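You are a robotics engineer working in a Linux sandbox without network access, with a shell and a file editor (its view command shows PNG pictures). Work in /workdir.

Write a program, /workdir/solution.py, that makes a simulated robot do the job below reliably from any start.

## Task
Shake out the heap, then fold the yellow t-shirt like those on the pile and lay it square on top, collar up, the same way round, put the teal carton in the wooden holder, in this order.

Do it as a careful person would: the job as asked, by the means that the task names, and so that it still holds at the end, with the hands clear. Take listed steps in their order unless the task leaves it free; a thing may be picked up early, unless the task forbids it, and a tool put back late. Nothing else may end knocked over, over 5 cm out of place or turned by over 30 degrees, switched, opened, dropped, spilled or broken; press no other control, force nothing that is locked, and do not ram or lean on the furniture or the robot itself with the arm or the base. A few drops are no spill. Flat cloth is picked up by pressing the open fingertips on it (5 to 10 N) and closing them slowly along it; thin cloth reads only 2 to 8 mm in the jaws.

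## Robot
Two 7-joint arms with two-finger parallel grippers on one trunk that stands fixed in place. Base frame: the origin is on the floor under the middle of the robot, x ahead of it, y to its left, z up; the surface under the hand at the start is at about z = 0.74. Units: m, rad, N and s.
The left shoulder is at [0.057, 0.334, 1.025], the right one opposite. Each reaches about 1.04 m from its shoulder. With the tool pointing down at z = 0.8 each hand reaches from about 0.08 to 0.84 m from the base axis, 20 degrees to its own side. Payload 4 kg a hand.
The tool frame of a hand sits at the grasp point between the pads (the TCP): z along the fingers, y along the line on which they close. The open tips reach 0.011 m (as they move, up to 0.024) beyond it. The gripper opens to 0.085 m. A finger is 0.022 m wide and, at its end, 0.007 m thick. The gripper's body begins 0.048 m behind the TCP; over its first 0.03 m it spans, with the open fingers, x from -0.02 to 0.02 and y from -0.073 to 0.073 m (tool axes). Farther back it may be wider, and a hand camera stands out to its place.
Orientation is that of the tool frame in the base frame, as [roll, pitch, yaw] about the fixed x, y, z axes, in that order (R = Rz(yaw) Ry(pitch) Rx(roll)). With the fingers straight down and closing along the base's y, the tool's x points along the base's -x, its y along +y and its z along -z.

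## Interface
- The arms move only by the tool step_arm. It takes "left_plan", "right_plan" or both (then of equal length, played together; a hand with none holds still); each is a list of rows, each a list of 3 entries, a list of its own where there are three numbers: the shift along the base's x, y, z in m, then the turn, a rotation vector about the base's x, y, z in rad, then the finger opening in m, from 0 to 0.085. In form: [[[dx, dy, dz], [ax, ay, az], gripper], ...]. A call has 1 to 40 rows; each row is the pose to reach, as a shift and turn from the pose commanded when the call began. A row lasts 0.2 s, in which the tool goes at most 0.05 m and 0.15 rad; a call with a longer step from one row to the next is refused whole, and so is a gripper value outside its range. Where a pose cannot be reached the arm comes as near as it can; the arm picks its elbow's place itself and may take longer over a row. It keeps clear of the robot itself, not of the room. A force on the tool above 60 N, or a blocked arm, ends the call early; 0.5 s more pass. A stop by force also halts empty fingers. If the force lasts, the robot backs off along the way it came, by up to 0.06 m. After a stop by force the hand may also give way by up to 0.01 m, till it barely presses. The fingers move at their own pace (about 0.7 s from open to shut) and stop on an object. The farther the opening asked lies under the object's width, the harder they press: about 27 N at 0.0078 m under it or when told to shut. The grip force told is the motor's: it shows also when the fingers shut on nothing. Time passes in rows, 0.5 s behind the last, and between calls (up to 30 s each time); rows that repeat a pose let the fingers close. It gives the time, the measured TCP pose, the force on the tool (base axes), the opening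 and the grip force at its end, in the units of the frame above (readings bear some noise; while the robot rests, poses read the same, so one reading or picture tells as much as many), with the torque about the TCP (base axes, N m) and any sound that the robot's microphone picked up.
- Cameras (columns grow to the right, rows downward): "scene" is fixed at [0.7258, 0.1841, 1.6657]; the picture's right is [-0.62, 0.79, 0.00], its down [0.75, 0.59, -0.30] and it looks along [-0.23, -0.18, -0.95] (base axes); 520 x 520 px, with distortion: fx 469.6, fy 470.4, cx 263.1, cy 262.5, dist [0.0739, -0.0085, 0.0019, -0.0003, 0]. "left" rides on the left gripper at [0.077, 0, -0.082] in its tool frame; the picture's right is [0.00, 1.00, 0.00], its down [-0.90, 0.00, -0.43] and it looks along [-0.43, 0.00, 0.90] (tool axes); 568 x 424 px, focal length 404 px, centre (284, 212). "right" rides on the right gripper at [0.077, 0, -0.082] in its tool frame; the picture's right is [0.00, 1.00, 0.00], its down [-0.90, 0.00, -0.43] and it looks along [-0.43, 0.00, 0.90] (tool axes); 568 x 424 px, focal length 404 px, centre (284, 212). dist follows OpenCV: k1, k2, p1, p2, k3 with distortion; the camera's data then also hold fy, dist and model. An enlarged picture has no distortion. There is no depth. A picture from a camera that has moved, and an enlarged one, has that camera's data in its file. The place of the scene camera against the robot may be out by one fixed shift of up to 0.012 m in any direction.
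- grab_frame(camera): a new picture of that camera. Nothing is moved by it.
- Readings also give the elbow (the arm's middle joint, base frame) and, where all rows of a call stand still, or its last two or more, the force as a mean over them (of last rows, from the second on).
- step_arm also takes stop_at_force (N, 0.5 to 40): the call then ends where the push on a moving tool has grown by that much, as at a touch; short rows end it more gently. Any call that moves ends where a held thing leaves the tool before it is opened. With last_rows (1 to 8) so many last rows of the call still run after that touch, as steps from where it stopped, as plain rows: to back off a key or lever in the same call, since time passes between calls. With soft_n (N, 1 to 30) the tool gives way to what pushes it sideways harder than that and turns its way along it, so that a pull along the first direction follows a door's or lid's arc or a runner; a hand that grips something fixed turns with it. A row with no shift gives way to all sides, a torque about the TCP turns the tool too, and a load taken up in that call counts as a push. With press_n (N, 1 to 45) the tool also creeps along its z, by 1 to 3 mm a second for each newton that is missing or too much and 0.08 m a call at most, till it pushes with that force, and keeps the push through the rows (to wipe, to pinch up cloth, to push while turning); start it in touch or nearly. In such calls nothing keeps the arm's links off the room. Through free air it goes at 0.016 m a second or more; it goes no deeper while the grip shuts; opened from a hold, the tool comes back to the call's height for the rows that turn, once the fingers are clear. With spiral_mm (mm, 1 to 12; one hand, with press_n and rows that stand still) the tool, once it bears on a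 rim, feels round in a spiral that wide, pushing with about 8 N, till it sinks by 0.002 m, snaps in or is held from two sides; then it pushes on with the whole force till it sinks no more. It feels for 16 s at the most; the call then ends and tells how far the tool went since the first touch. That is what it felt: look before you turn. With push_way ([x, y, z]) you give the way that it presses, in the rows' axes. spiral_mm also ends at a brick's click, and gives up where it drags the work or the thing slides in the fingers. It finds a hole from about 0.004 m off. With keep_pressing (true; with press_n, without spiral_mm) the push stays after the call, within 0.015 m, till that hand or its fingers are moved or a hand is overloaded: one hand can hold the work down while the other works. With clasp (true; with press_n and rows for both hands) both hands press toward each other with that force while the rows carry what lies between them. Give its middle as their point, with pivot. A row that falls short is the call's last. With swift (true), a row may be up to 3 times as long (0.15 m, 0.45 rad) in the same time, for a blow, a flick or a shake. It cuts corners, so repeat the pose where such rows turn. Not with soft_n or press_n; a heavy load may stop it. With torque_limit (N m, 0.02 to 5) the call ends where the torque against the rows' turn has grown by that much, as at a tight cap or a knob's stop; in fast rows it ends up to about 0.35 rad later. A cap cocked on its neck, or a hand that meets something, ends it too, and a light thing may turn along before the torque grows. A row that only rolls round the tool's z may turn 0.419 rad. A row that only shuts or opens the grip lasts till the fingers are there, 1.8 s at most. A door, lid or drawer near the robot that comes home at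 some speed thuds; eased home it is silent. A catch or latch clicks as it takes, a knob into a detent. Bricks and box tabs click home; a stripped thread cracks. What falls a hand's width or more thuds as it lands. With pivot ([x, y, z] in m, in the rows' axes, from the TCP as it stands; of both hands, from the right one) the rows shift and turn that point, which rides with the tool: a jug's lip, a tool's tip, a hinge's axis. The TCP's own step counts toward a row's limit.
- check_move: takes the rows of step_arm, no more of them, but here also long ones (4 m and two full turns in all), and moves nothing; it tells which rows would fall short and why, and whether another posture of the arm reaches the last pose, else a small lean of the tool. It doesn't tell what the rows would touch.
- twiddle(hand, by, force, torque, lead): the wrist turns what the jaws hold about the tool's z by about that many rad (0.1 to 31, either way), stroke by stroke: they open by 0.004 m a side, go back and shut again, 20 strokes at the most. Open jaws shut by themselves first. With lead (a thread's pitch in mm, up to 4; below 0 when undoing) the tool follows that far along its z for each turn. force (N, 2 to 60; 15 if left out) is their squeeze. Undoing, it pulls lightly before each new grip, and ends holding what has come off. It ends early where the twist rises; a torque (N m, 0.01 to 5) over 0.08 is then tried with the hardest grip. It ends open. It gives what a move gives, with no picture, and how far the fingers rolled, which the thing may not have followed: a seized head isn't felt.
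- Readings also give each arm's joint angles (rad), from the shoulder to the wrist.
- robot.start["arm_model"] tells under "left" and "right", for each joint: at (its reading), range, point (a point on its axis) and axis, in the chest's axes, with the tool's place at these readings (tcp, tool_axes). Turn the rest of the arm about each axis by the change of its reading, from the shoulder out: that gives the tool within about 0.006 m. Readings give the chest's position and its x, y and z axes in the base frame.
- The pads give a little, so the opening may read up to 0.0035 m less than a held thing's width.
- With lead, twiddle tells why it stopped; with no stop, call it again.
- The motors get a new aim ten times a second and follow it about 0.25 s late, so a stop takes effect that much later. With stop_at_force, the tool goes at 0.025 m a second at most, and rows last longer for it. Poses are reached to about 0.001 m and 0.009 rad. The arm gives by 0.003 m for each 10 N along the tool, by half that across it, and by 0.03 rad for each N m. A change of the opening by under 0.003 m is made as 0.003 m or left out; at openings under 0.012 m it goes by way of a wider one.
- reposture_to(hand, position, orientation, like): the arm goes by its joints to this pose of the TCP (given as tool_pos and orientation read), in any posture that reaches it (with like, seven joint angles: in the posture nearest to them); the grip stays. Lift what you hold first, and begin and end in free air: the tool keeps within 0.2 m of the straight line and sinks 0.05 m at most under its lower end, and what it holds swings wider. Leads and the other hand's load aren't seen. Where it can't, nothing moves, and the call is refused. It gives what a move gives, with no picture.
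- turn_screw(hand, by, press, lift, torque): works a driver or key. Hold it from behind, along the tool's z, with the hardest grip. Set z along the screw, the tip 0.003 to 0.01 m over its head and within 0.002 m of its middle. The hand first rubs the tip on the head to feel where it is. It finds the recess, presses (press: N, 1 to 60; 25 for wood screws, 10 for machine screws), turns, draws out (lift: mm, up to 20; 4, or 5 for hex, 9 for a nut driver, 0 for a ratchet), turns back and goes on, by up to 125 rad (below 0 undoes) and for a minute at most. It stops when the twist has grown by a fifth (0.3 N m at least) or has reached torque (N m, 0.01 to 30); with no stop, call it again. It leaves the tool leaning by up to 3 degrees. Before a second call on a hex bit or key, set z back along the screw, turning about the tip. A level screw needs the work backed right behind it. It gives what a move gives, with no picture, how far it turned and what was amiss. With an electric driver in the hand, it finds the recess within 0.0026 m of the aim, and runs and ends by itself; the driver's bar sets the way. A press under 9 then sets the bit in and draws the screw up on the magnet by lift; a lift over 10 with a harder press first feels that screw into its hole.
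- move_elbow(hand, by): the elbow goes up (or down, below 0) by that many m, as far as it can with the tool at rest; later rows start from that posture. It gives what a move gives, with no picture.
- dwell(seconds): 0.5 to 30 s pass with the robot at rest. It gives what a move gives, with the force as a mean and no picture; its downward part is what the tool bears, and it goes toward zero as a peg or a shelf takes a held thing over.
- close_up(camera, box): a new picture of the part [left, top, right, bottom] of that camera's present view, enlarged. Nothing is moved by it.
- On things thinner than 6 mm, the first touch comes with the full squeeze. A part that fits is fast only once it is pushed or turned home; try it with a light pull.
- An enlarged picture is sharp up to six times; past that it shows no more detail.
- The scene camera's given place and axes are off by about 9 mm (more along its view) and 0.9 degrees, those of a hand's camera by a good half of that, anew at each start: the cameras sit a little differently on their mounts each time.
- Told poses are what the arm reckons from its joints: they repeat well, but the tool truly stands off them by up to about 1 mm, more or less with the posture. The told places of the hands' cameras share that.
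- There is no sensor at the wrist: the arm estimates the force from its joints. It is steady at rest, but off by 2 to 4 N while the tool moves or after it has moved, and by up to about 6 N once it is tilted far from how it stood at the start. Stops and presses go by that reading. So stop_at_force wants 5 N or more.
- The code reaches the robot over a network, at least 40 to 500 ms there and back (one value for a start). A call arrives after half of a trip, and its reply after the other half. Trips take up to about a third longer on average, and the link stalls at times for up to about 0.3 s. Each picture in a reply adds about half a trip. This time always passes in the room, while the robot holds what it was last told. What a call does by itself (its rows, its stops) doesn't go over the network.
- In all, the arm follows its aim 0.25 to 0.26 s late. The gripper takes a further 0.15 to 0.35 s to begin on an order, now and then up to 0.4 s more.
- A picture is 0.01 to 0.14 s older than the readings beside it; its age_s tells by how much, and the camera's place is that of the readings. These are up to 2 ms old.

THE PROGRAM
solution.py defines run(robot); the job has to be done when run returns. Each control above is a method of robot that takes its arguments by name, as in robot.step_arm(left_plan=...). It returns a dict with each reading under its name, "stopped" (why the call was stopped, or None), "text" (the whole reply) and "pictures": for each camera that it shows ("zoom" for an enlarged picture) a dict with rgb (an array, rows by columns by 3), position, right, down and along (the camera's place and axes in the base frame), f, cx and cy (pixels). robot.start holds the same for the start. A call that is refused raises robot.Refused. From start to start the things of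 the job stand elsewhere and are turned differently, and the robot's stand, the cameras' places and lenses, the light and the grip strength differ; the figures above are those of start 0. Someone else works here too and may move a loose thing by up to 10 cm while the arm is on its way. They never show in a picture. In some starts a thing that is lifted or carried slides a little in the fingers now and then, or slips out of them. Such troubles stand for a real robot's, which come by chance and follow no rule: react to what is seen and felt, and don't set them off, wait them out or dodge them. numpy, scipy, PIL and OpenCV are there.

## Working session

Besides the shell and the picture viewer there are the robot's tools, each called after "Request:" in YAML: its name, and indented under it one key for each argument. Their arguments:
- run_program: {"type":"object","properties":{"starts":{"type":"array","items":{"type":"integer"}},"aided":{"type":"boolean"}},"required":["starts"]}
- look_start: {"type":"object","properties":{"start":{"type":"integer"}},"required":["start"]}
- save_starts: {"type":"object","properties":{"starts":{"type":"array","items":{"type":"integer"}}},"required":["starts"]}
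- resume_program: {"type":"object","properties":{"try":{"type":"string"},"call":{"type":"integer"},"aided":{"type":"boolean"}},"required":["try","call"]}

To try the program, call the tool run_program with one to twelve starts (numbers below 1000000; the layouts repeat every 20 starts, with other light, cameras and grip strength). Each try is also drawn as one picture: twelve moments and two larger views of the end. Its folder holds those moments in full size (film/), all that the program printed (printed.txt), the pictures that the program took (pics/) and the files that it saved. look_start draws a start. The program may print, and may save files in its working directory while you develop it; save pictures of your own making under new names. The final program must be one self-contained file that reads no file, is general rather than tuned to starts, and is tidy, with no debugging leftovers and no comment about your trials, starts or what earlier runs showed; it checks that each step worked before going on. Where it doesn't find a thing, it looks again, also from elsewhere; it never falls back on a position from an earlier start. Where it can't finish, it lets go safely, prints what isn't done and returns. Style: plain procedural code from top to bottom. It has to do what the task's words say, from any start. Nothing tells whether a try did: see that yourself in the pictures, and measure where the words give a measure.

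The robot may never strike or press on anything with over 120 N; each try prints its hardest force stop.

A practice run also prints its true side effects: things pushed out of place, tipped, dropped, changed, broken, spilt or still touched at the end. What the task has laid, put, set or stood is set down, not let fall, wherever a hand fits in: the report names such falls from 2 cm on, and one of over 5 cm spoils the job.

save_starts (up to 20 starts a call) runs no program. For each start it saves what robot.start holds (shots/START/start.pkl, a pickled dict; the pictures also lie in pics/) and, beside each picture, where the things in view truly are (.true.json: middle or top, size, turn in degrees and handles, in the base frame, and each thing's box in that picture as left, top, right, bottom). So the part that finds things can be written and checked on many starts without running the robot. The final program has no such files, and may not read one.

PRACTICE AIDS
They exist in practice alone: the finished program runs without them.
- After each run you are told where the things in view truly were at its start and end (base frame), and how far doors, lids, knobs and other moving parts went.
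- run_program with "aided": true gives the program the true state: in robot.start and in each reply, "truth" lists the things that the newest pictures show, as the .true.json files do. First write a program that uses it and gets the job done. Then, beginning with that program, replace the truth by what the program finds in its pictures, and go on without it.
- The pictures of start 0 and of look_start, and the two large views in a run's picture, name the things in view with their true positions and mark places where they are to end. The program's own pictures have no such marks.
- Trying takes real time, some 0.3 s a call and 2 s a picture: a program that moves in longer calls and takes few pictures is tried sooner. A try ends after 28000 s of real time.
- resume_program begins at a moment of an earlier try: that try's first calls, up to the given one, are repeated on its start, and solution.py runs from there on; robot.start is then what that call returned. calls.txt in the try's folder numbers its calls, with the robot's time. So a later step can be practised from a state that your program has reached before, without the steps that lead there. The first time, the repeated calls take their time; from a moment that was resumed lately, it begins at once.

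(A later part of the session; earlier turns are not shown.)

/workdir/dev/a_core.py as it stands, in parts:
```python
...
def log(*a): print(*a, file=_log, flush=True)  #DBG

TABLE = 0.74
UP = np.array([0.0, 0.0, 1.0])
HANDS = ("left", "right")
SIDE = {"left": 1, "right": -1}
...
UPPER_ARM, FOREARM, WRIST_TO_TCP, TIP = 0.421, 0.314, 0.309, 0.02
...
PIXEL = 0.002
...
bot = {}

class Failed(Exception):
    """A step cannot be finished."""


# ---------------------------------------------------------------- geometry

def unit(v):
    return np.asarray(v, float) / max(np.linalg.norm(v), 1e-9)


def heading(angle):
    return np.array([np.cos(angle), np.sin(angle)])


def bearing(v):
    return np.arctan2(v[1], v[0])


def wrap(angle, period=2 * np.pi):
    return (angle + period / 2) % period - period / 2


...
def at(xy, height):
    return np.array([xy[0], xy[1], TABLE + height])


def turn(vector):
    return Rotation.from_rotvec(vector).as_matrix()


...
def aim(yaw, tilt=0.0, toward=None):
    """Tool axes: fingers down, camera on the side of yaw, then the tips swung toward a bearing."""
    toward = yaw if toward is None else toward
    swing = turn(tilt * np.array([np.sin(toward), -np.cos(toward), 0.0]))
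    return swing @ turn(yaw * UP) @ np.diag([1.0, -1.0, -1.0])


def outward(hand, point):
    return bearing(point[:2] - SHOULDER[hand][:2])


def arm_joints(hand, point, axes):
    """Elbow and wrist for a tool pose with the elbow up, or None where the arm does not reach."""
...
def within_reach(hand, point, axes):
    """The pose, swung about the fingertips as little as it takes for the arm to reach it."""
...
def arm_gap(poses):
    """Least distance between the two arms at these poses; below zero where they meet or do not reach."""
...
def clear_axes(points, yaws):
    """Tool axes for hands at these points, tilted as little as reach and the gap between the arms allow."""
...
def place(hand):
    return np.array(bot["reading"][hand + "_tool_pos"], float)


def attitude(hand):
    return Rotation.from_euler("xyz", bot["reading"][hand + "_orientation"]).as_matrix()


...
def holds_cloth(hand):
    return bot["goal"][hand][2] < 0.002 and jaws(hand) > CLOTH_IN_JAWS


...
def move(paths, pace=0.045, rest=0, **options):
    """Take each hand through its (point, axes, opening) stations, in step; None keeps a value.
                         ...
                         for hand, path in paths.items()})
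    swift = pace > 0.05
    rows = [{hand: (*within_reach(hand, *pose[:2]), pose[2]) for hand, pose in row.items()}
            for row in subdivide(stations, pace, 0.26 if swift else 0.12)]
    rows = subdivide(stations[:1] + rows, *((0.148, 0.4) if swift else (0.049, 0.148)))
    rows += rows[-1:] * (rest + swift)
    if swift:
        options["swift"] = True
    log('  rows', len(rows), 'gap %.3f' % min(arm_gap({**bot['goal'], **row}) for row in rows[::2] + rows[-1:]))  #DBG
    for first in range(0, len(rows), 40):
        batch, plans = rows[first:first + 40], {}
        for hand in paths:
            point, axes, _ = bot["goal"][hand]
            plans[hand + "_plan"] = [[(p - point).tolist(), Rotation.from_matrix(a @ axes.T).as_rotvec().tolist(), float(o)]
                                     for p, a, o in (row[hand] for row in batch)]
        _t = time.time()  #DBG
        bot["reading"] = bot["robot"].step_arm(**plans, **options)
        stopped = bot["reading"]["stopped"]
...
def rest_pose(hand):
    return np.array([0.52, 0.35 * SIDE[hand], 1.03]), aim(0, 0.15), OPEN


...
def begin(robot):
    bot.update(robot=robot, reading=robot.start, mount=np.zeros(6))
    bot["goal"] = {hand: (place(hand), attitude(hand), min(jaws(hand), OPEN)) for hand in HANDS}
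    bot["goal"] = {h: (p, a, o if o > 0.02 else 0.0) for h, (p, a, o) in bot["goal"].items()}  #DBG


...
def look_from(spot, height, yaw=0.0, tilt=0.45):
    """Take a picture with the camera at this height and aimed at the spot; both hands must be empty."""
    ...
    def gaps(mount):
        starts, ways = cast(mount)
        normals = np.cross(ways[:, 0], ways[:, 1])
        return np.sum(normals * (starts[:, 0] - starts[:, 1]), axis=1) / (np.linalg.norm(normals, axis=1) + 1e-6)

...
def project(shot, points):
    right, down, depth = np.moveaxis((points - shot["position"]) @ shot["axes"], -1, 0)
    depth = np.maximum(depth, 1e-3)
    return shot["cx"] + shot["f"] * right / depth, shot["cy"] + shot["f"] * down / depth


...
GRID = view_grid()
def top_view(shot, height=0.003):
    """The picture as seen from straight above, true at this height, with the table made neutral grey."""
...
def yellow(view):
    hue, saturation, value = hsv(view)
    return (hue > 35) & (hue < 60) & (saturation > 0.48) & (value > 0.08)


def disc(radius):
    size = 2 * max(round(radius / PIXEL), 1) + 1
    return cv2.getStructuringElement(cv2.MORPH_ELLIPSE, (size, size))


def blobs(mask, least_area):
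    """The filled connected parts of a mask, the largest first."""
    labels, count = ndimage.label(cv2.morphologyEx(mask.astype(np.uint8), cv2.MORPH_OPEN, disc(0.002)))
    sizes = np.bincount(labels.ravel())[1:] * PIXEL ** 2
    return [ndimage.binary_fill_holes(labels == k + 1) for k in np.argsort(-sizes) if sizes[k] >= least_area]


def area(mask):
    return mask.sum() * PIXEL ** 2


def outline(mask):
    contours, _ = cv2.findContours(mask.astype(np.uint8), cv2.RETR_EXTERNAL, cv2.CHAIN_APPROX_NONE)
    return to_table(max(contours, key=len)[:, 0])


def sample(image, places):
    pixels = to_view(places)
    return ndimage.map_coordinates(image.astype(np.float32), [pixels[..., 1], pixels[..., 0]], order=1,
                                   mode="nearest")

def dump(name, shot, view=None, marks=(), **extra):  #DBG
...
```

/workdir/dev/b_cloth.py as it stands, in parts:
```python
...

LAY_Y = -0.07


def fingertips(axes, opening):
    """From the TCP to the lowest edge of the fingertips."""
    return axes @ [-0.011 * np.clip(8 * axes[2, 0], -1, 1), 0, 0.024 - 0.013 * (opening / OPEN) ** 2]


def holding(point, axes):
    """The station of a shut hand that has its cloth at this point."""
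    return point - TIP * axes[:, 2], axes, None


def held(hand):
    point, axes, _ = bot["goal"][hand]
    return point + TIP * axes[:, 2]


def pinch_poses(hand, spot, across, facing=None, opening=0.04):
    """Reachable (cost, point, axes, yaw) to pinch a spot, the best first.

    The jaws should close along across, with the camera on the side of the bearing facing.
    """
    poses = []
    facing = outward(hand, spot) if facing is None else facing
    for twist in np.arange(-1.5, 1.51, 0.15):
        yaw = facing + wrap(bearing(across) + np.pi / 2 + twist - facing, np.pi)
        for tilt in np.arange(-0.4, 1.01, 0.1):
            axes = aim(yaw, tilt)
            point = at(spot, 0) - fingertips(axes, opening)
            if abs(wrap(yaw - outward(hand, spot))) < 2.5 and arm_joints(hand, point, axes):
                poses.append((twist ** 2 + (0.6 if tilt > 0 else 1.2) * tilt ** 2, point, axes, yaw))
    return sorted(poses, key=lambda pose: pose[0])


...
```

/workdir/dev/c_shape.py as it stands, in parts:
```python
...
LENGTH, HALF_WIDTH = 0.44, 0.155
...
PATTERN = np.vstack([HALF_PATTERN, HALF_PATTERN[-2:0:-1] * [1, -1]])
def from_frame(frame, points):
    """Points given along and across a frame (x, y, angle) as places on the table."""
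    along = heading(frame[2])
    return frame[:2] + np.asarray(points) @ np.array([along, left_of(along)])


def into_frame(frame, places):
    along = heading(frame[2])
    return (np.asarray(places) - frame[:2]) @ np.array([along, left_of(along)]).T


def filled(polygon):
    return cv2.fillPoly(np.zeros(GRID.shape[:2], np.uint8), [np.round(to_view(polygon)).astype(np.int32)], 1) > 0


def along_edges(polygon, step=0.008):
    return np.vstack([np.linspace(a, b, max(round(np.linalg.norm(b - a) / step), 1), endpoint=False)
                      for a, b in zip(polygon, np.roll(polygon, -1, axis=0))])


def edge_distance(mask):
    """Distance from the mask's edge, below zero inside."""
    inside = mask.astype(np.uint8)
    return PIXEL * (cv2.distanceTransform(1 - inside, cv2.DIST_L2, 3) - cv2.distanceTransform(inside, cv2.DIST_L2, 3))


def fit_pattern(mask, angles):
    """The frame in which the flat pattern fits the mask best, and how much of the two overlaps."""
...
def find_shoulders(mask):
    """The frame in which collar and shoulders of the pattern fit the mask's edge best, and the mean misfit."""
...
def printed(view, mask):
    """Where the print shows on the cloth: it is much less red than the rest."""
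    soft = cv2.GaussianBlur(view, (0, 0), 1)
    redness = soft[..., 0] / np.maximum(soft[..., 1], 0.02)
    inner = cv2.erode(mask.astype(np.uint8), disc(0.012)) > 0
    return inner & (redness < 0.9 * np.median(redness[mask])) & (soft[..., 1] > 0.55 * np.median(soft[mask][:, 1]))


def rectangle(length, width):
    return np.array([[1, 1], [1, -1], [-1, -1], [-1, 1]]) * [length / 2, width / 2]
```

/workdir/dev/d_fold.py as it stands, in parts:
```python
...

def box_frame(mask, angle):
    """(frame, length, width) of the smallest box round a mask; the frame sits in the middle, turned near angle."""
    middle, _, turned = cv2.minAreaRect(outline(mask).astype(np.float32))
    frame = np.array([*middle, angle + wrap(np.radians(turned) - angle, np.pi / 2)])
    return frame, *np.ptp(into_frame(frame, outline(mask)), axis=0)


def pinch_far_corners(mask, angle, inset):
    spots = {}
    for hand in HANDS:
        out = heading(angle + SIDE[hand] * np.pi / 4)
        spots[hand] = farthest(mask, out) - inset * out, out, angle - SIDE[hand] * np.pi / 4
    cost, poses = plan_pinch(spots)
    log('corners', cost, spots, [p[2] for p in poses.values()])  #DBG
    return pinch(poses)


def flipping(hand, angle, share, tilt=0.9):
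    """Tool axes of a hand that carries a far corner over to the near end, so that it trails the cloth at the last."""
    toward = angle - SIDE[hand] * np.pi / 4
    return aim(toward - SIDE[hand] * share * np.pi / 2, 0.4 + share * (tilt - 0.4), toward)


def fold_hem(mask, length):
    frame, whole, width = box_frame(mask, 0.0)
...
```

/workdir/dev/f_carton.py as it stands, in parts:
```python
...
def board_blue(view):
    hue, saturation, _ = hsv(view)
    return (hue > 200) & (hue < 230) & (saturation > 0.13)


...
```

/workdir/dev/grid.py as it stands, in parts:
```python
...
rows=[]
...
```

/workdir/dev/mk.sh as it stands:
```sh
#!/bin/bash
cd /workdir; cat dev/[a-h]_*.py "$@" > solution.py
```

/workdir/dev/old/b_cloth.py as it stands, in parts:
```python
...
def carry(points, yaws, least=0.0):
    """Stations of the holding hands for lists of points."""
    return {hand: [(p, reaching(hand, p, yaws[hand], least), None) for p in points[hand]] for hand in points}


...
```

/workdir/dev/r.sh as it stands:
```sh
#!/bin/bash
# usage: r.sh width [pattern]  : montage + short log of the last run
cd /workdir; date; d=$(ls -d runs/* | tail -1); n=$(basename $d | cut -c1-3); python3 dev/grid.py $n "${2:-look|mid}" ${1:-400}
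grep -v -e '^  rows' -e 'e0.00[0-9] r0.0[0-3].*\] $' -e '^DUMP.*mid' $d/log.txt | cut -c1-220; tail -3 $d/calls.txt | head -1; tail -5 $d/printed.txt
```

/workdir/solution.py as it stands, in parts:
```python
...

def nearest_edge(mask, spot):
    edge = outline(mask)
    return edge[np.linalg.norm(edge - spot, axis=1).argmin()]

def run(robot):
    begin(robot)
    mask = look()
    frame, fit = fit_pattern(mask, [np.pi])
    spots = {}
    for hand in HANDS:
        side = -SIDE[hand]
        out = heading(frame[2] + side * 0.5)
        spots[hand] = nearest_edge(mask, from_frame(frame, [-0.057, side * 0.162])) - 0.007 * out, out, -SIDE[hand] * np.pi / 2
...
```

View /workdir/view/m.jpg

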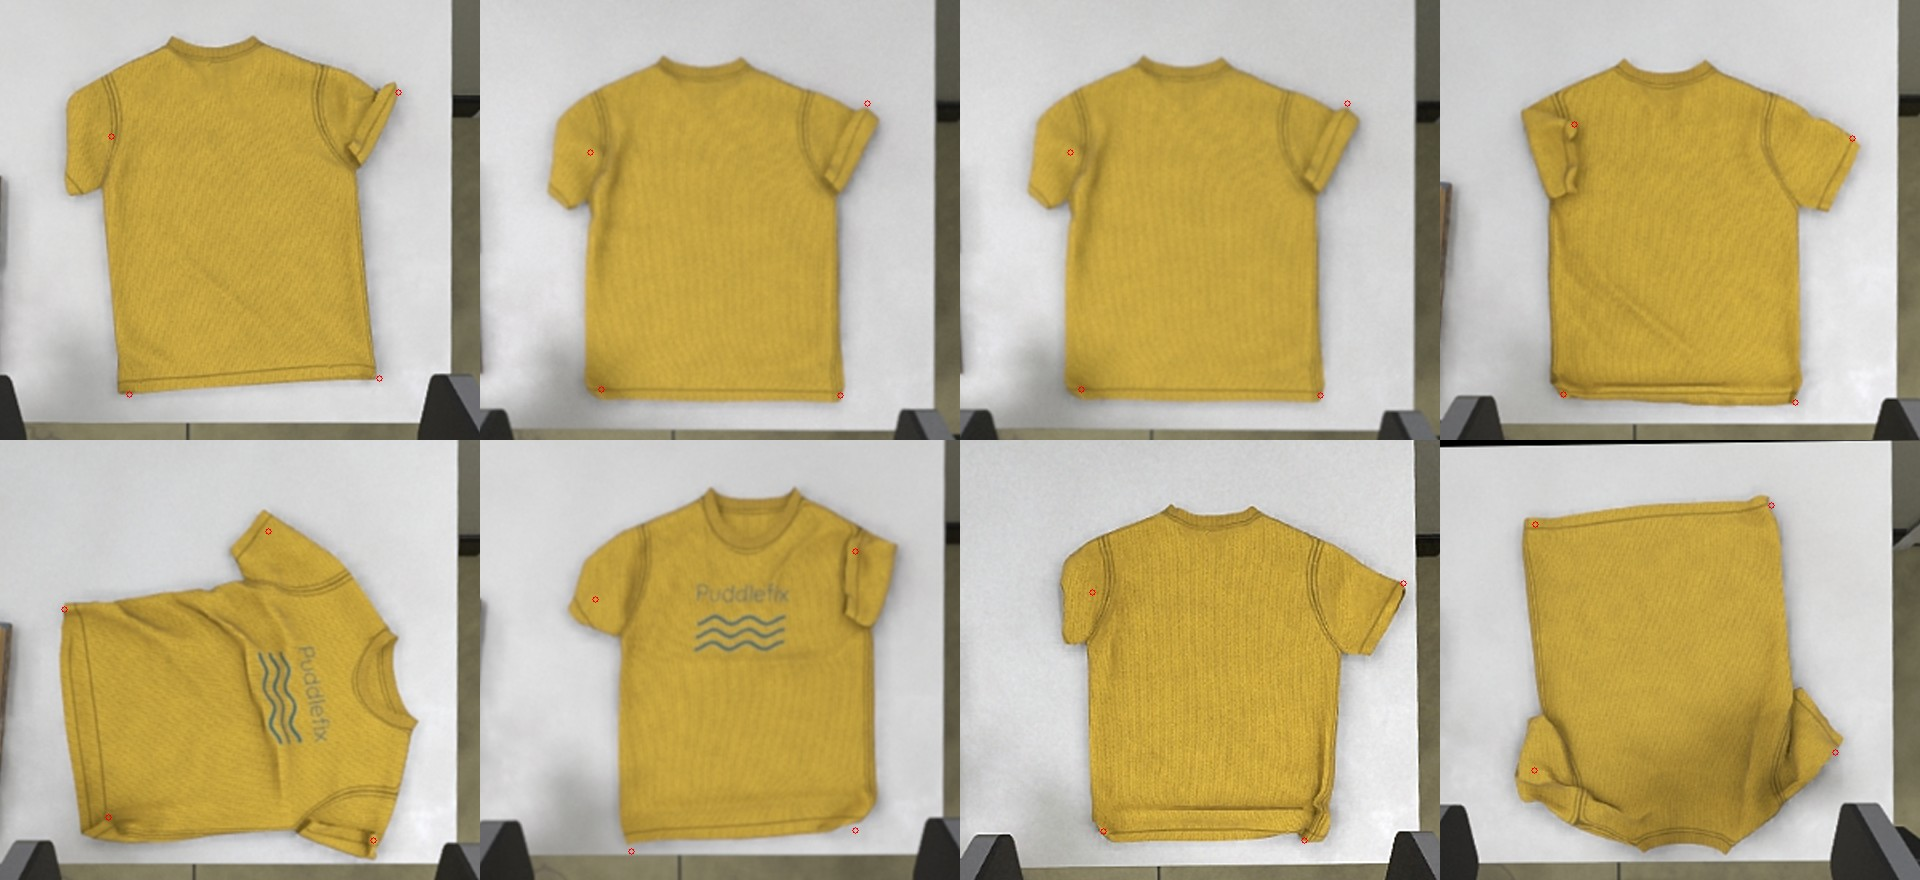

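```bash
cd /workdir; python3 - <<'E'
s=open('dev/a_core.py').read()
s=s.replace('''class Failed(Exception):
    """A step cannot be finished."""
''','''class Failed(Exception):
    """The job cannot be finished."""


class Mishap(Exception):
    """A step went wrong and has to be done again."""
''')
s=s.replace('''    log('  rows', len(rows), 'gap %.3f' % min(arm_gap({**bot['goal'], **row}) for row in rows[::2] + rows[-1:]))  #DBG
''','''    gaps = [arm_gap({**bot["goal"], **row}) for row in [{}] + rows]
    log('  rows', len(rows), 'gap %.3f' % min(gaps))  #DBG
    if any(-1 < gap < min(0, gaps[0]) - 0.01 for gap in gaps):
        raise Mishap("the arms would meet")
''')
s=s.replace('''def sample(image, places):''','''def nearest_edge(mask, spot):
    edge = outline(mask)
    return edge[np.linalg.norm(edge - spot, axis=1).argmin()]


def farthest(mask, way):
    edge = outline(mask)
    reach = edge @ way
    return edge[reach > reach.max() - 0.002].mean(axis=0)


def sample(image, places):''')
open('dev/a_core.py','w').write(s)

s=open('dev/b_cloth.py').read()
s=s[:s.index('def pinch_poses')]+'''def carry(paths, **options):
    """Move hands that hold cloth, and make sure that they still do."""
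    move(paths, **options)
    if not all(holds_cloth(hand) for hand in paths):
        raise Mishap("the cloth slipped")


def pinch_poses(hand, spot, across, facing=None):
    """Reachable (cost, point, axes, yaw) to pinch a spot, the best first.

    The jaws should close along across, with the camera on the side of the bearing facing.
    """
    poses = []
    spot = spot if len(spot) == 3 else at(spot, 0)
    facing = outward(hand, spot) if facing is None else facing
    for twist in np.arange(-1.5, 1.51, 0.15):
        yaw = facing + wrap(bearing(across) + np.pi / 2 + twist - facing, np.pi)
        for tilt in np.arange(-0.4, 1.01, 0.1):
            axes = aim(yaw, tilt)
            point = spot - fingertips(axes, PINCH)
            if abs(wrap(yaw - outward(hand, spot))) < 2.4 and arm_joints(hand, point, axes):
                poses.append((twist ** 2 + (0.6 if tilt > 0 else 1.2) * tilt ** 2, point, axes, yaw))
    return sorted(poses, key=lambda pose: pose[0])


def plan_pinch(spots):
    """(cost, {hand: (point, axes, yaw)}) for {hand: (spot, across[, facing])} with the arms clear of each other."""
    combos = [(0.0, {})]
    for hand in spots:
        poses = pinch_poses(hand, *spots[hand])
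        poses = poses[:12] + poses[12::6]
        combos = [(cost + pose[0], {**chosen, hand: pose[1:]}) for cost, chosen in combos for pose in poses]
    for cost, chosen in sorted(combos, key=lambda combo: combo[0])[:1200]:
        raised = {hand: within_reach(hand, pose[0] + 0.07 * UP, pose[1]) for hand, pose in chosen.items()}
        if arm_gap(chosen) > 0.025 and arm_gap(raised) > 0.02:
            return cost, chosen
    return np.inf, None


def pinch(poses):
    """Press the open fingertips on the cloth and close them along it."""
    if poses is None:
        raise Mishap("the cloth is out of reach")
    over = {hand: [(poses[hand][0] + offset, poses[hand][1], PINCH) for offset in ([0, 0.05 * SIDE[hand], 0.14], 0.07 * UP)]
            if hand in poses else rest_pose(hand) for hand in HANDS}
    try:
        move(over, pace=0.09)
    except Mishap:
        move({hand: rest_pose(hand) for hand in HANDS}, pace=0.09)
        move(over, pace=0.09)
    move({hand: (pose[0] + 0.005 * UP, pose[1], None) for hand, pose in poses.items()}, pace=0.03)
    carry({hand: [(None, None, PINCH), (None, None, 0.0)] for hand in poses}, press_n=7, push_way=[0, 0, -1])


def let_go(away):
    """Open the jaws and leave the way given for each hand, then upward."""
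    move({hand: (None, None, 0.03) for hand in away})
    move({hand: [(bot["goal"][hand][0] + np.append(way, height), None, None) for height in (0.015, 0.08)]
          for hand, way in away.items()})


def shake(hands):
    """Jerk the hanging shirt up and down, to and fro."""
    jerks = [np.array([0.05, 0, -0.09]), np.array([0.05, 0, -0.09]), np.zeros(3), np.zeros(3)] * 3
    carry({hand: [(bot["goal"][hand][0] + jerk, None, None) for jerk in jerks] for hand in hands}, pace=0.14)


def trail_out(hand):
    """Let the shirt hang from one hand, shake it, and lay it out lengthwise."""
    start, end = np.array([0.87, LAY_Y + 0.15 * SIDE[hand]]), np.array([0.51, LAY_Y - 0.13 * SIDE[hand]])
    axes = aim(0, 0.3)
    carry({hand: [holding(at(held(hand), 0.57), axes), holding(at(start - [0.1, 0], 0.58), axes)]})
    shake([hand])
    carry({hand: [holding(at(start, 0.48), axes), holding(at(end, 0.02), axes)]})
    let_go({hand: 0.04 * unit(end - start)})


def hang(poses):
    """Lift the shirt by two points, swing it round to face the robot and pull it taut; gives the hands' yaws."""
    line = (held("left") - held("right"))[:2]
    middle, width = (held("left") + held("right"))[:2] / 2, np.linalg.norm(line)
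    swing = wrap(np.pi / 2 - bearing(line))
    yaws = {hand: np.copysign(np.pi / 2, poses[hand][2] + swing) for hand in HANDS}
    paths = {hand: [] for hand in HANDS}
    for share, height in ((0, 0.12), (0.25, 0.24), (0.5, 0.34), (0.75, 0.44), (1, 0.52)):
        centre = middle + share * (np.array([0.68, LAY_Y]) - middle)
        half = 0.47 * width * heading(bearing(line) + share * swing)
        points = {hand: at(centre + SIDE[hand] * half, height) for hand in HANDS}
        axes = clear_axes(points, {hand: poses[hand][2] + share * (yaws[hand] - poses[hand][2]) for hand in HANDS})
        for hand in HANDS:
            paths[hand].append(holding(points[hand], axes[hand]))
    carry(paths)
    carry({hand: (bot["goal"][hand][0] + [0, SIDE[hand] * (0.54 - width) / 2, 0], None, None) for hand in HANDS},
          pace=0.003, stop_at_force=5)
    carry({hand: (bot["goal"][hand][0] - [0, SIDE[hand] * 0.006, 0], None, None) for hand in HANDS})
    return yaws


def lay_out(poses):
    """Hang the shirt from two pinched points, shake it and lay it out with those points toward the robot."""
    yaws = hang(poses)
    shake(HANDS)
    width = held("left")[1] - held("right")[1]
    log('WIDTH', width, yaws)  #DBG
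    paths = {}
    for hand in HANDS:
        inward = aim(yaws[hand], 0.4 if yaws[hand] * SIDE[hand] < 0 else 0.15, -SIDE[hand] * np.pi / 2)
        paths[hand] = [holding(at([x, LAY_Y + SIDE[hand] * width / 2], height), turn([0, -pitch, 0]) @ inward)
                       for x, height, pitch in ((0.93, 0.46, 0.6), (0.93, 0.37, 0.6), (0.73, 0.21, 0.7),
                                                (0.545, 0.07, 0.75), (0.54, 0.025, 0.75))]
    carry(paths, pace=0.04)
    let_go({hand: np.array([-0.03, 0.02 * SIDE[hand]]) for hand in HANDS})


def recover():
    """Free the hands after a mishap; cloth that one of them still holds up is laid on the table."""
    lifting = [hand for hand in HANDS if holds_cloth(hand) and held(hand)[2] > TABLE + 0.04][-1:]
    free = [hand for hand in HANDS if hand not in lifting]
    move({hand: (None, None, 0.04) for hand in free})
    for hand in free:
        clear = bot["goal"][hand][0] + [0, 0.03 * SIDE[hand], 0.08 if place(hand)[2] < 1.0 else 0.0]
        move({hand: [(clear, None, None), rest_pose(hand)]})
    for hand in lifting:
        trail_out(hand)
'''
s=s.replace("LAY_Y = -0.07\n","LAY_Y = -0.07\nPINCH = 0.035\n")
open('dev/b_cloth.py','w').write(s)

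s=open('dev/c_shape.py').read()
s+='''

def box_frame(mask, angle):
    """(frame, length, width) of the smallest box round a mask; the frame sits in the middle, turned near angle."""
    middle, _, turned = cv2.minAreaRect(outline(mask).astype(np.float32))
    frame = np.array([*middle, angle + wrap(np.radians(turned) - angle, np.pi / 2)])
    return frame, *np.ptp(into_frame(frame, outline(mask)), axis=0)


def hull_corners(mask):
    """The corners of the shirt's hull in order, each as (place, way out, share of cloth around it)."""
    hull = cv2.convexHull(outline(mask).astype(np.float32))
    found = []
    cloth = GRID[mask]
    for point in cv2.approxPolyDP(hull, 0.014, True)[:, 0].astype(float):
        near = cloth[np.linalg.norm(cloth - point, axis=1) < 0.05]
        found.append((point, unit(point - near.mean(axis=0)), len(near) * PIXEL ** 2 / (np.pi * 0.05 ** 2)))
    return found


def covered(mask, frame, polygon):
    """The share of a polygon, given in the frame, that the mask covers."""
    return mask[filled(from_frame(frame, polygon))].mean()
'''
open('dev/c_shape.py','w').write(s)
E
rm dev/d_fold.py; cat > dev/d_spread.py <<'E'


# ---------------------------------------------------------------- shaking the heap out

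BODY = np.array([[-0.06, 0.145], [-0.43, 0.145], [-0.43, -0.145], [-0.06, -0.145]])
SLEEVE = np.array([[-0.07, 0.16], [-0.103, 0.226], [-0.176, 0.194], [-0.17, 0.16]])
SLEEVE_TIP = np.array([-0.1, 0.235])
LEAST_PRINT = 0.0003


def look_at_table():
    """Top view and mask of the loose shirt; no mask if it is not on the free part of the table."""
    shot = look_from((0.645, -0.04), 0.62, tilt=0.55)
    view = top_view(shot)
    frame, _, width, _ = bot["pile"]
    found = blobs(yellow(view) & (into_frame(frame, GRID)[..., 1] < -width / 2 - 0.015), 0.008)
    bot['shot'] = shot  #DBG
    return view, found[0] if found else None


def see_shirt():
    mask = look_at_table()[1]
    if mask is None:
        raise Mishap("the shirt is not where it was")
    return mask


def edge_grip(mask, frame, point, angle, side):
    """(spot, way out) on the cloth's edge nearest to a point of the pattern's left half, or its mirror image."""
    out = heading(frame[2] + side * angle)
    return nearest_edge(mask, from_frame(frame, np.multiply(point, [1, side]))) - 0.01 * out, out


def pair_grips(left, right):
    """The plan to pinch two (spot, way out) with the cameras toward each other."""
    line = bearing(left[0] - right[0])
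    if abs(wrap(line - np.pi / 2)) > 1.95:
        return np.inf, None
    line = np.pi / 2 + wrap(line - np.pi / 2)
    return plan_pinch({"left": (*left, line - np.pi), "right": (*right, line)})


def shoulder_grips(mask, frame, turn_over):
    """The plan to take the shirt by its shoulders, so that it is laid with the other or the same face up."""
    return pair_grips(*(edge_grip(mask, frame, (-0.05, 0.15), 0.47, SIDE[hand] * (1 if turn_over else -1))
                        for hand in HANDS))


def side_grips(mask, frame):
    """The plan to take the shirt by a shoulder and the hem below it, which gives it a quarter turn."""
    plans = [pair_grips(edge_grip(mask, frame, (-0.047, 0.14), 0.47, side),
                        edge_grip(mask, frame, (-LENGTH - 0.02, HALF_WIDTH + 0.02), 2.36, side)) for side in (1, -1)]
    return min(plans, key=lambda plan: plan[0])


def corner_grips(mask, dice):
    """The plan to take a crumpled shirt by two neighbouring corners, or a heap by one."""
    corners = [(point - 0.014 * out, out, share) for point, out, share in hull_corners(mask)]
    plans = []
    if max(np.linalg.norm(a[0] - b[0]) for a in corners for b in corners) > 0.35:
        for a, b in zip(corners, corners[1:] + corners[:1]):
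            span = np.linalg.norm(a[0] - b[0])
            merit = 8 * (a[2] + b[2]) + 5 * abs(span - 0.3) + 2 * (max(a[0][0], b[0][0]) < 0.6) + dice()
            if 0.2 < span < 0.44:
                plans += [(merit + 0.2 * cost, poses) for cost, poses in (pair_grips(a[:2], b[:2]), pair_grips(b[:2], a[:2]))]
    for corner, hand in itertools.product(corners, HANDS):
        cost, poses = plan_pinch({hand: corner[:2]})
        plans.append((20 + 10 * corner[2] + 0.2 * cost + 2 * (hand == "left") + dice(), poses))
    return min(plans, key=lambda plan: plan[0])


def choose_grips(mask, frame, overlap, front_up, dice):
    """Where to take the shirt next, on the way to its lying flat, face down, with the collar toward the robot."""
    collar, misfit = (frame, 0) if overlap > 0.85 else find_shoulders(mask)
    log('CHOOSE overlap %.2f misfit %.4f front %d' % (overlap, misfit, front_up), np.round(frame, 2), np.round(collar, 2))  #DBG
    poses = None
    if misfit < 0.0047:
        poses = shoulder_grips(mask, collar, front_up)[1]
        bot['kind'] = 'sh'  #DBG
    if poses is None and overlap > 0.76:
        poses = side_grips(mask, frame)[1]
        bot['kind'] = 'side'  #DBG
    if poses is None and misfit < 0.0047:
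        poses = shoulder_grips(mask, collar, not front_up)[1]
        bot['kind'] = 'wrong'  #DBG
    if poses is None: bot['kind'] = 'hull'  #DBG
    return poses or corner_grips(mask, dice)[1]


def lies_ready(mask, frame):
    """Whether the body lies open, with the collar out and toward the robot."""
    distance = edge_distance(mask)
    collar = from_frame(frame, along_edges(PATTERN, 0.005))
    collar = collar[(into_frame(frame, collar)[:, 0] > -0.04)]
    beyond = edge_distance(filled(from_frame(frame, PATTERN)))[mask].max()
    log('READY angle %.2f body %.3f collar %.4f beyond %.3f' % (wrap(frame[2] - np.pi), covered(mask, frame, BODY), abs(sample(distance, collar)).mean(), beyond))  #DBG
    return (abs(wrap(frame[2] - np.pi)) < 0.25 and covered(mask, frame, BODY) > 0.965 and beyond < 0.04
            and abs(sample(distance, collar)).mean() < 0.007)


def spread_shirt():
    """Shake the shirt out and lay it down until it lies open and face down with the collar toward the robot."""
    for lay in range(14):
        view, mask = look_at_table()
        if mask is None:
            take_off_pile()
            continue
        frame, overlap = fit_pattern(mask, np.arange(8) * np.pi / 4)
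        front_up = area(printed(view, mask)) > LEAST_PRINT
        if overlap > 0.8 and not front_up and lies_ready(mask, frame):
            dump('flat', bot['shot'], view, [from_frame(frame, PATTERN)])  #DBG
            return mask, frame
        poses = choose_grips(mask, frame, overlap, front_up, lambda: bot["dice"].uniform(0, 0.3 * lay))
        dump('lay_' + bot['kind'], bot['shot'], view, [np.array([p[0][:2] + TIP * p[1][:2, 2], p[0][:2] + TIP * p[1][:2, 2] + (0.04 if h == 'left' else 0.015) * heading(p[2])]) for h, p in (poses or {}).items()])  #DBG
        pinch(poses)
        if len(poses) == 2:
            lay_out(poses)
        else:
            trail_out(*poses)
    raise Mishap("the shirt does not lie open")


def flip_sleeves(mask, frame, hands):
    """Lift sleeves that lie tucked in and set them down moving inward, so that their ends trail out."""
    inward = {hand: heading(frame[2] + SIDE[hand] * np.pi / 2) for hand in hands}
    _, poses = plan_pinch({hand: (*edge_grip(mask, frame, (-0.057, 0.16), 0.5, -SIDE[hand]), SIDE[hand] * np.pi / 2)
                           for hand in hands})
    pinch(poses)
    path = ((0.005, 0.015, 0.06), (0.02, 0.02, 0.105), (0.02, 0.02, 0.105), (0.015, 0.035, 0.08), (0.005, 0.075, 0.025))
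    carry({hand: [holding(at(held(hand)[:2] - back * heading(frame[2]) + across * inward[hand], height), poses[hand][1])
                  for back, across, height in path] for hand in hands}, pace=0.025)
    let_go({hand: -0.01 * inward[hand] for hand in hands})


def pull_sleeves(mask, frame, hands):
    """Draw the sleeves out flat by their tips."""
    spots, targets = {}, {}
    for hand in hands:
        out = heading(frame[2] - SIDE[hand] * 1.35)
        upper = mask & (into_frame(frame, GRID)[..., 0] > -0.22)
        spots[hand] = farthest(upper, out) - 0.01 * out, out
        targets[hand] = from_frame(frame, SLEEVE_TIP * [1, -SIDE[hand]]) - 0.005 * out
    _, poses = plan_pinch(spots)
    pinch(poses)
    carry({hand: [holding(at(spot, 0.015), poses[hand][1]) for spot in (held(hand), targets[hand])] for hand in hands},
          pace=0.015)
    let_go({hand: 0.02 * spots[hand][1] for hand in hands})


def smooth_sleeves(mask, frame):
    for _ in range(2):
        tucked = [hand for hand in HANDS if covered(mask, frame, SLEEVE * [1, -SIDE[hand]]) < 0.85]
        log('SLEEVES', [covered(mask, frame, SLEEVE * [1, -SIDE[hand]]) for hand in HANDS])  #DBG
        if not tucked:
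            break
        flip_sleeves(mask, frame, tucked)
        mask = see_shirt()
        show('flip', frame)  #DBG
        pull_sleeves(mask, frame, tucked)
        mask = see_shirt()
        frame = fit_pattern(mask, [frame[2]])[0]
        show('pull', frame)  #DBG
    return mask, frame


def show(name, frame=None, marks=None):  #DBG
    dump(name, bot['shot'], top_view(bot['shot']), marks or ([] if frame is None else [from_frame(frame, PATTERN)[[0, 2, 4, 5, 6, 7, 9, 10, 11, 12, 14]][k] for k in range(11)]))  #DBG
E
cat > dev/e_fold.py <<'E'


# ---------------------------------------------------------------- folding

FOLD_ROLL = 0.008


def arc(start, end, rise, landing, count=7):
    """(share, point) on the way of an edge that is folded over from one spot to another."""
    for share in np.linspace(0, 1, count)[1:]:
        height = rise * np.linalg.norm(end - start) * np.sin(np.pi * share) + landing * share
        yield share, at(start + (0.25 - 0.25 * np.cos(np.pi * share) + 0.5 * share) * (end - start), height)


def fold_edge(hand, edge, out, target):
    """Pinch the cloth at a place on its edge and lay that edge over onto the target."""
    way = unit(target - edge)
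    _, poses = plan_pinch({hand: (edge - 0.008 * out, out)})
    pinch(poses)
    carry({hand: [holding(point, aim(poses[hand][2], 0.6 * share, bearing(-way)))
                  for share, point in arc(held(hand)[:2], target - 0.012 * way, 0.4, 0.015)]}, pace=0.03)
    let_go({hand: 0.025 * way})


def fold_sides(mask, frame, width):
    """Fold each side onto the back, first at the sleeve, then at the hem."""
    mirror = width - FOLD_ROLL
    lines = [from_frame(frame, [[0, s * width / 2], [-0.44, s * width / 2]]) for s in (1, -1)]  #DBG
    for hand in HANDS:
        side = -SIDE[hand]
        out, corner_out = (heading(frame[2] + side * angle) for angle in (np.pi / 2, 2.2))
        along, across = into_frame(frame, farthest(mask, corner_out))
        hem_target = from_frame(frame, [along, side * mirror - across])
        cuff = nearest_edge(mask, from_frame(frame, [-0.128, side * 0.235]))
        along, across = into_frame(frame, cuff)
        fold_edge(hand, cuff, out, from_frame(frame, [along, side * mirror - across]))
        mask = see_shirt()
        show('sleeve', marks=lines)  #DBG
        lower = mask & (into_frame(frame, GRID)[..., 0] < -0.3)
        fold_edge(hand, farthest(lower, heading(frame[2] + side * 1.9)), corner_out, hem_target)
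        mask = see_shirt()
        show('side', marks=lines)  #DBG
    return mask


def pinch_far_corners(mask, angle, inset):
    spots = {}
    for hand in HANDS:
        out = heading(angle + SIDE[hand] * np.pi / 4)
        spots[hand] = farthest(mask, out) - inset * out, out, angle - SIDE[hand] * np.pi / 4
    pinch(plan_pinch(spots)[1])


def flipping(hand, angle, share, tilt=0.9):
    """Tool axes of a hand that carries a far corner over to the near end, so that it trails the cloth at the last."""
    toward = angle - SIDE[hand] * np.pi / 4
    return aim(toward - SIDE[hand] * share * np.pi / 2, 0.4 + share * (tilt - 0.4), toward)


def fold_hem(mask, angle, length):
    """Lay the hem over toward the collar, so that the shirt comes to this length."""
    frame, whole, _ = box_frame(mask, angle)
    pinch_far_corners(mask, frame[2], 0.016)
    paths = {}
    for hand in HANDS:
        start = held(hand)[:2]
        along, across = into_frame(frame, start)
        end = from_frame(frame, [2 * length - whole - along + 0.015, across])
        paths[hand] = [holding(point, flipping(hand, frame[2], share, 0.8)) for share, point in arc(start, end, 0.36, 0.035, 9)]
    carry(paths, pace=0.035)
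    let_go({hand: 0.03 * heading(frame[2] + SIDE[hand] * 0.75 * np.pi) for hand in HANDS})


def fold_shirt(mask, frame):
    _, length, width, _ = bot["pile"]
    mask = fold_sides(mask, frame, width)
    log('STRIP', box_frame(mask, frame[2] + np.pi))  #DBG
    fold_hem(mask, wrap(frame[2] + np.pi), length)
    mask = see_shirt()
    show('folded')  #DBG
    log('FOLDED', box_frame(mask, 0), bot['truth'].get('yellow t-shirt'))  #DBG
    return mask


# ---------------------------------------------------------------- the pile

def height_of(shots, mask):
    """The height at which two pictures agree best over a part of the top view."""
    reds = [cv2.GaussianBlur(shot["rgb"][..., 0].astype(np.float32), (0, 0), 1) for shot in shots]

    def agreement(height):
        points = np.column_stack([GRID[mask], np.full(mask.sum(), TABLE + height)])
        return np.corrcoef([ndimage.map_coordinates(red, project(shot, points)[::-1], order=1)
                            for red, shot in zip(reds, shots)])[0, 1]

    return max(np.arange(0.01, 0.15, 0.001), key=agreement)


def pile_mask(view):
    """The stack of cloth on the blue board."""
    board = blobs(cv2.morphologyEx(board_blue(view).astype(np.uint8), cv2.MORPH_CLOSE, disc(0.02)), 0.01)
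    if not board:
        return None
    on_board = filled(cv2.convexHull(outline(board[0]).astype(np.float32))[:, 0])
    stacks = [mask for mask in blobs(yellow(view), 0.02) if on_board[mask].mean() > 0.6]
    return stacks[0] if stacks else None


def survey_pile(spots):
    """(frame, length, width, height) of the pile, the frame pointing toward the collar, and its top view and mask."""
    for spot in spots:
        shots = [look_from(spot, 0.5)]
        mask = pile_mask(top_view(shots[0], 0.04))
        if mask is None:
            continue
        shots.append(look_from(GRID[mask].mean(axis=0) - [0.03, 0], 0.5))
        height = height_of(shots, cv2.erode(mask.astype(np.uint8), disc(0.03)) > 0)
        view = top_view(shots[1], height - 0.008)
        mask = pile_mask(view)
        if mask is not None and printed(view, mask).any():
            found = box_frame(mask, bearing(GRID[mask].mean(axis=0) - GRID[printed(view, mask)].mean(axis=0)))
            dump('pile', shots[1], view, [from_frame(p[0], rectangle(*p[1:3])[[0, 1, 2, 3, 0]]) for p in [bot.get('pile', found)]], pile=1, other=shots[0])  #DBG
            log('PILE', found, height, bot['truth'].get('folded yellow t-shirt'))  #DBG
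            return (*found, height), view, mask
    raise Failed("the pile is nowhere to be seen")


def carry_to_pile(mask):
    """Take the folded shirt by the corners of its fold, let it hang, and lay it on the pile collar first."""
    pile, _, _, top = bot["pile"]
    frame, length, _ = box_frame(mask, 0.0)
    pinch_far_corners(mask, frame[2], 0.016)
    half, end = np.linalg.norm(held("left") - held("right")) / 2, length / 2

    def stations(frame, path):
        return {hand: [holding(at(from_frame(frame, [along, SIDE[hand] * half]), height), flipping(hand, frame[2], share))
                       for along, height, share in path] for hand in HANDS}

    carry(stations(frame, [(end - 0.03, 0.06, 0.1), (end - 0.08, 0.15, 0.3), (end - 0.15, 0.22, 0.5),
                           (end - 0.16, top + length + 0.03, 0.5)]), pace=0.03)
    carry(stations(pile, [(end - 0.01, top + length + 0.03, 0.5)]), pace=0.03, rest=3)
    carry(stations(pile, [(end - 0.01, top + length - 0.03, 0.5), (0, top + end + 0.01, 0.75),
                          (-end + 0.03, top + 0.045, 1), (-end + 0.01, top + 0.02, 1)]), pace=0.02)
    let_go({hand: 0.035 * heading(pile[2] + SIDE[hand] * 0.75 * np.pi) for hand in HANDS})


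def take_off_pile():
    raise Failed("the shirt is nowhere to be seen")
E
cat > dev/e16.py <<'E'

def run(robot):
    begin(robot)
    bot['pile'] = np.array([0.651, 0.442, -0.1]), 0.222, 0.186, 0.051
    mask = see_shirt()
    frame, fit = fit_pattern(mask, [np.pi])
    show('flat', frame)
    lies_ready(mask, frame)
    mask, frame = smooth_sleeves(mask, frame)
    lies_ready(mask, frame)
    mask = fold_shirt(mask, frame)
    carry_to_pile(mask)
    survey_pile([(0.61, 0.3)])
E
sed -i 's/"${2:-look|mid}"/"${2:-^[0-9]}"/' dev/r.sh
cat > dev/dry.sh <<'E'
#!/bin/bash
cd /workdir; python3 dev/fake.py "$@" 2>&1 | tail -4; grep -v '^  [lr] t' /tmp/fake/log.txt | sed 's/^  rows [0-9]* gap//' | tr '\n' ' ' | sed 's/DUMP/\nDUMP/g; s/np.float64//g; s/array//g; s/\([0-9]\.[0-9][0-9][0-9]\)[0-9]*/\1/g' | cut -c1-250
E
chmod +x dev/dry.sh; dev/mk.sh dev/e16.py; dev/dry.sh runs/015_start4/01_look.pkl
```

```text
    ~~~~~~~~~~~^^^^^^^^^^^^^^^
  File "/workdir/solution.py", line 953, in survey_pile
    raise Failed("the pile is nowhere to be seen")
solution.Failed: the pile is nowhere to be seen
 0.187 
DUMP 01_flat  READY angle 0.09 body 1.000 collar 0.012 beyond 0.010 SLEEVES [(0.660), (0.731)]  0.187  0.193  0.193  0.043  0.043  0.043  0.063 
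DUMP 02_flip   0.187  0.231  0.231  0.231  0.322  0.322  0.187 
DUMP 03_pull  SLEEVES [(0.619), (0.797)]  0.187  0.193  0.193  0.043  0.043  0.043  0.063 
DUMP 04_flip   0.187  0.231  0.231  0.231  0.322  0.322  0.187 
DUMP 05_pull  READY angle 0.09 body 1.000 collar 0.011 beyond 0.010  0.187  0.340  0.341  0.033  0.033  0.017  0.033 
DUMP 06_sleeve   0.187  0.421  0.422  0.262  0.262  0.236  0.187 
DUMP 07_side   0.187  0.492  0.492  0.124  0.124  0.091  0.091 
DUMP 08_sleeve   0.187  0.537  0.537  0.304  0.304  0.279  0.178 
DUMP 09_side  STRIP (([ 0.702, -0.067,  6.342]), (0.428), (0.394))  0.187  0.193  0.193  0.144  0.207  0.207  0.171 
DUMP 10_folded  FOLDED (([ 0.702, -0.067,  0.059]), (0.428), (0.394)) None  0.187  0.193  0.193  0.150  0.163  0.121  0.121  0.107  0.107 
```

```bash
cd /workdir; python3 - <<'E'
s=open('dev/d_spread.py').read()
old=s[s.index('def lies_ready'):s.index('def spread_shirt')]
new='''def ready_frame(mask):
    """The frame of a shirt that lies open with its collar out and toward the robot, else None."""
    frame, _ = fit_pattern(mask, [np.pi])
    collar, misfit = find_shoulders(mask)
    along, across = into_frame(frame, collar[:2])
    beyond = edge_distance(filled(from_frame(frame, PATTERN)))[mask].max()
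    log('READY angle %.2f body %.3f misfit %.4f along %.3f across %.3f turn %.2f beyond %.3f' % (wrap(frame[2] - np.pi), covered(mask, frame, BODY), misfit, along, across, wrap(collar[2] - frame[2]), beyond))  #DBG
    if (abs(wrap(frame[2] - np.pi)) < 0.25 and covered(mask, frame, BODY) > 0.96 and beyond < 0.04
            and misfit < 0.0045 and abs(along) < 0.025 and abs(across) < 0.02):
        return np.append(from_frame(frame, [along, across / 2]), frame[2])
    return None


'''
s=s.replace(old,new)
s=s.replace('''        if overlap > 0.8 and not front_up and lies_ready(mask, frame):
            dump('flat', bot['shot'], view, [from_frame(frame, PATTERN)])  #DBG
            return mask, frame
''','''        ready = ready_frame(mask) if overlap > 0.8 and not front_up else None
        if ready is not None:
            show('flat', ready)  #DBG
            return mask, ready
''')
s=s.replace('''        frame = fit_pattern(mask, [frame[2]])[0]
        show('pull', frame)  #DBG
''','''        show('pull', frame)  #DBG
        frame = ready_frame(mask)
        if frame is None:
            raise Mishap("the shirt got out of shape")
''')
open('dev/d_spread.py','w').write(s)
s=open('dev/e16.py').read()
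s=s.replace("frame, fit = fit_pattern(mask, [np.pi])","frame = ready_frame(mask)").replace("    lies_ready(mask, frame)\n","")
open('dev/e16.py','w').write(s)
s=open('dev/a_core.py').read()
s=s.replace(", mount=np.zeros(6))",", mount=np.zeros(6), dice=np.random.default_rng(0))")
open('dev/a_core.py','w').write(s)
E
cat > dev/r.sh <<'E'
#!/bin/bash
# usage: r.sh width [pattern]  : montage + short log of the last run
cd /workdir; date; d=$(ls -d runs/* | tail -1); n=$(basename $d | cut -c1-3); python3 dev/grid.py $n "${2:-^[0-9]}" ${1:-400}
grep -v -e '^  rows' -e 'e0.00[0-9] r0.0[0-3].*\] $' -e '^DUMP.*mid' $d/log.txt | sed "s/np.float64//g; s/array//g; s/\([0-9]\.[0-9][0-9][0-9][0-9]\)[0-9]*/\1/g; s/{'own_corners.*'lies_open'/open/" | cut -c1-260; tail -3 $d/calls.txt | head -1; tail -3 $d/printed.txt
E
dev/mk.sh dev/e16.py; dev/dry.sh runs/015_start4/01_look.pkl | grep -o 'READY.*beyond......' | head -1
```

```text
READY angle 0.09 body 1.000 misfit 0.003 along -0.012 across 0.006 turn -0.06 beyond 0.010
```

Request:
resume_program:
  try: "014_start4"
  call: 78
  aided: true

```text
start 4: the program crashed; ended at 234 s after 18 calls; force stops 0; side effects: none; picture: runs/019_start4/film.png
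truly, at the start (base frame, m): yellow t-shirt middle [0.656, 0.073, 0.772], its own corners (two of the hem, then the upper outer ends) [[0.66, -0.006, 0.741], [0.651, 0.066, 0.741], [0.754, 0.123, 0.741], [0.579, 0.019, 0.741]], the middle of its top edge [0.678, 0.157, 0.745], 20% lying open; teal carton middle [0.562, 0.289, 0.763], turned -93.0 degrees; wooden holder top [0.706, 0.272, 0.753], turned -97.0 degrees; folded yellow t-shirt middle [0.651, 0.442, 0.78], turned -96.0 degrees; pile board middle [0.651, 0.401, 0.753], turned -97.0 degrees; folded yellow t-shirt middle [0.661, 0.439, 0.759], turned -98.0 degrees
truly, at the end (base frame, m): yellow t-shirt middle [0.659, -0.072, 0.745], its own corners (two of the hem, then the upper outer ends) [[0.859, 0.09, 0.752], [0.881, -0.205, 0.745], [0.561, -0.311, 0.746], [0.55, 0.165, 0.758]], the middle of its top edge [0.486, -0.083, 0.742], 90% lying open; teal carton middle [0.562, 0.289, 0.763], turned -93.0 degrees; wooden holder top [0.706, 0.272, 0.753], turned -97.0 degrees
Traceback (most recent call last):
  File "solution.py", line 1110, in run
    mask, frame = smooth_sleeves(mask, frame)
                  ~~~~~~~~~~~~~~^^^^^^^^^^^^^
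  File "solution.py", line 828, in smooth_sleeves
    raise Mishap("the shirt got out of shape")
<run_path>.Mishap: the shirt got out of shape
```

```bash
cd /workdir; dev/r.sh 390
```

```text
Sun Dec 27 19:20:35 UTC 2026
READY angle 0.08 body 1.000 misfit 0.0032 along -0.012 across 0.010 turn -0.05 beyond 0.008
DUMP 01_flat open: 0.9, 'top_z': 0.77}
SLEEVES [(0.6784), (0.6810)]
DUMP 02_flip open: 0.78, 'top_z': 0.778}
DUMP 03_pull open: 0.9, 'top_z': 0.763}
READY angle 0.09 body 0.944 misfit 0.0027 along -0.008 across -0.006 turn -0.01 beyond 0.025
94 231.1 s step_arm
  File "solution.py", line 828, in smooth_sleeves
    raise Mishap("the shirt got out of shape")
<run_path>.Mishap: the shirt got out of shape
```

View /workdir/view/m.jpg

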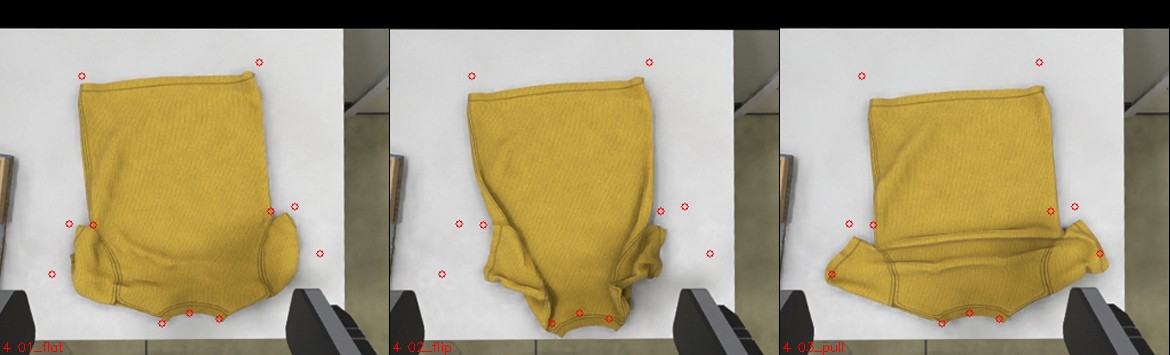

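```bash
cd /workdir; tail -4 runs/019_start4/calls.txt; cat > dev/e17.py <<'E'

def pull_hem(mask, frame):
    pinch_far_corners(mask, wrap(frame[2] + np.pi), 0.014)
    carry({hand: [holding(at(spot, 0.015), attitude(hand)) for spot in (held(hand), from_frame(frame, [-LENGTH, -SIDE[hand] * 0.146]))] for hand in HANDS}, pace=0.015)
    let_go({hand: 0.015 * heading(frame[2] + np.pi) for hand in HANDS})

def run(robot):
    begin(robot)
    bot['pile'] = np.array([0.651, 0.442, -0.1]), 0.222, 0.186, 0.051
    mask = see_shirt()
    frame = fit_pattern(mask, [np.pi])[0]
    frame[:2] = find_shoulders(mask)[0][:2]
    pull_hem(mask, frame)
    mask = see_shirt()
    frame = ready_frame(mask)
    show('flat', frame)
    mask = fold_shirt(mask, frame)
    carry_to_pile(mask)
    survey_pile([(0.61, 0.3)])
    log(bot['truth']['yellow t-shirt'])
E
dev/mk.sh dev/e17.py; dev/dry.sh runs/015_start4/01_look.pkl | head -5
```

```text
93 229.7 s step_arm
94 231.1 s step_arm
95 233.6 s step_arm
96 233.9 s grab_frame
    ~~~~~~~~~~~^^^^^^^^^^^^^^^
  File "/workdir/solution.py", line 958, in survey_pile
    raise Failed("the pile is nowhere to be seen")
solution.Failed: the pile is nowhere to be seen
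 0.187  0.187  0.196  0.196  0.196  0.220  0.218  0.187 READY angle 0.09 body 1.000 misfit 0.003 along -0.012 across 0.006 turn -0.06 beyond 0.010 
```

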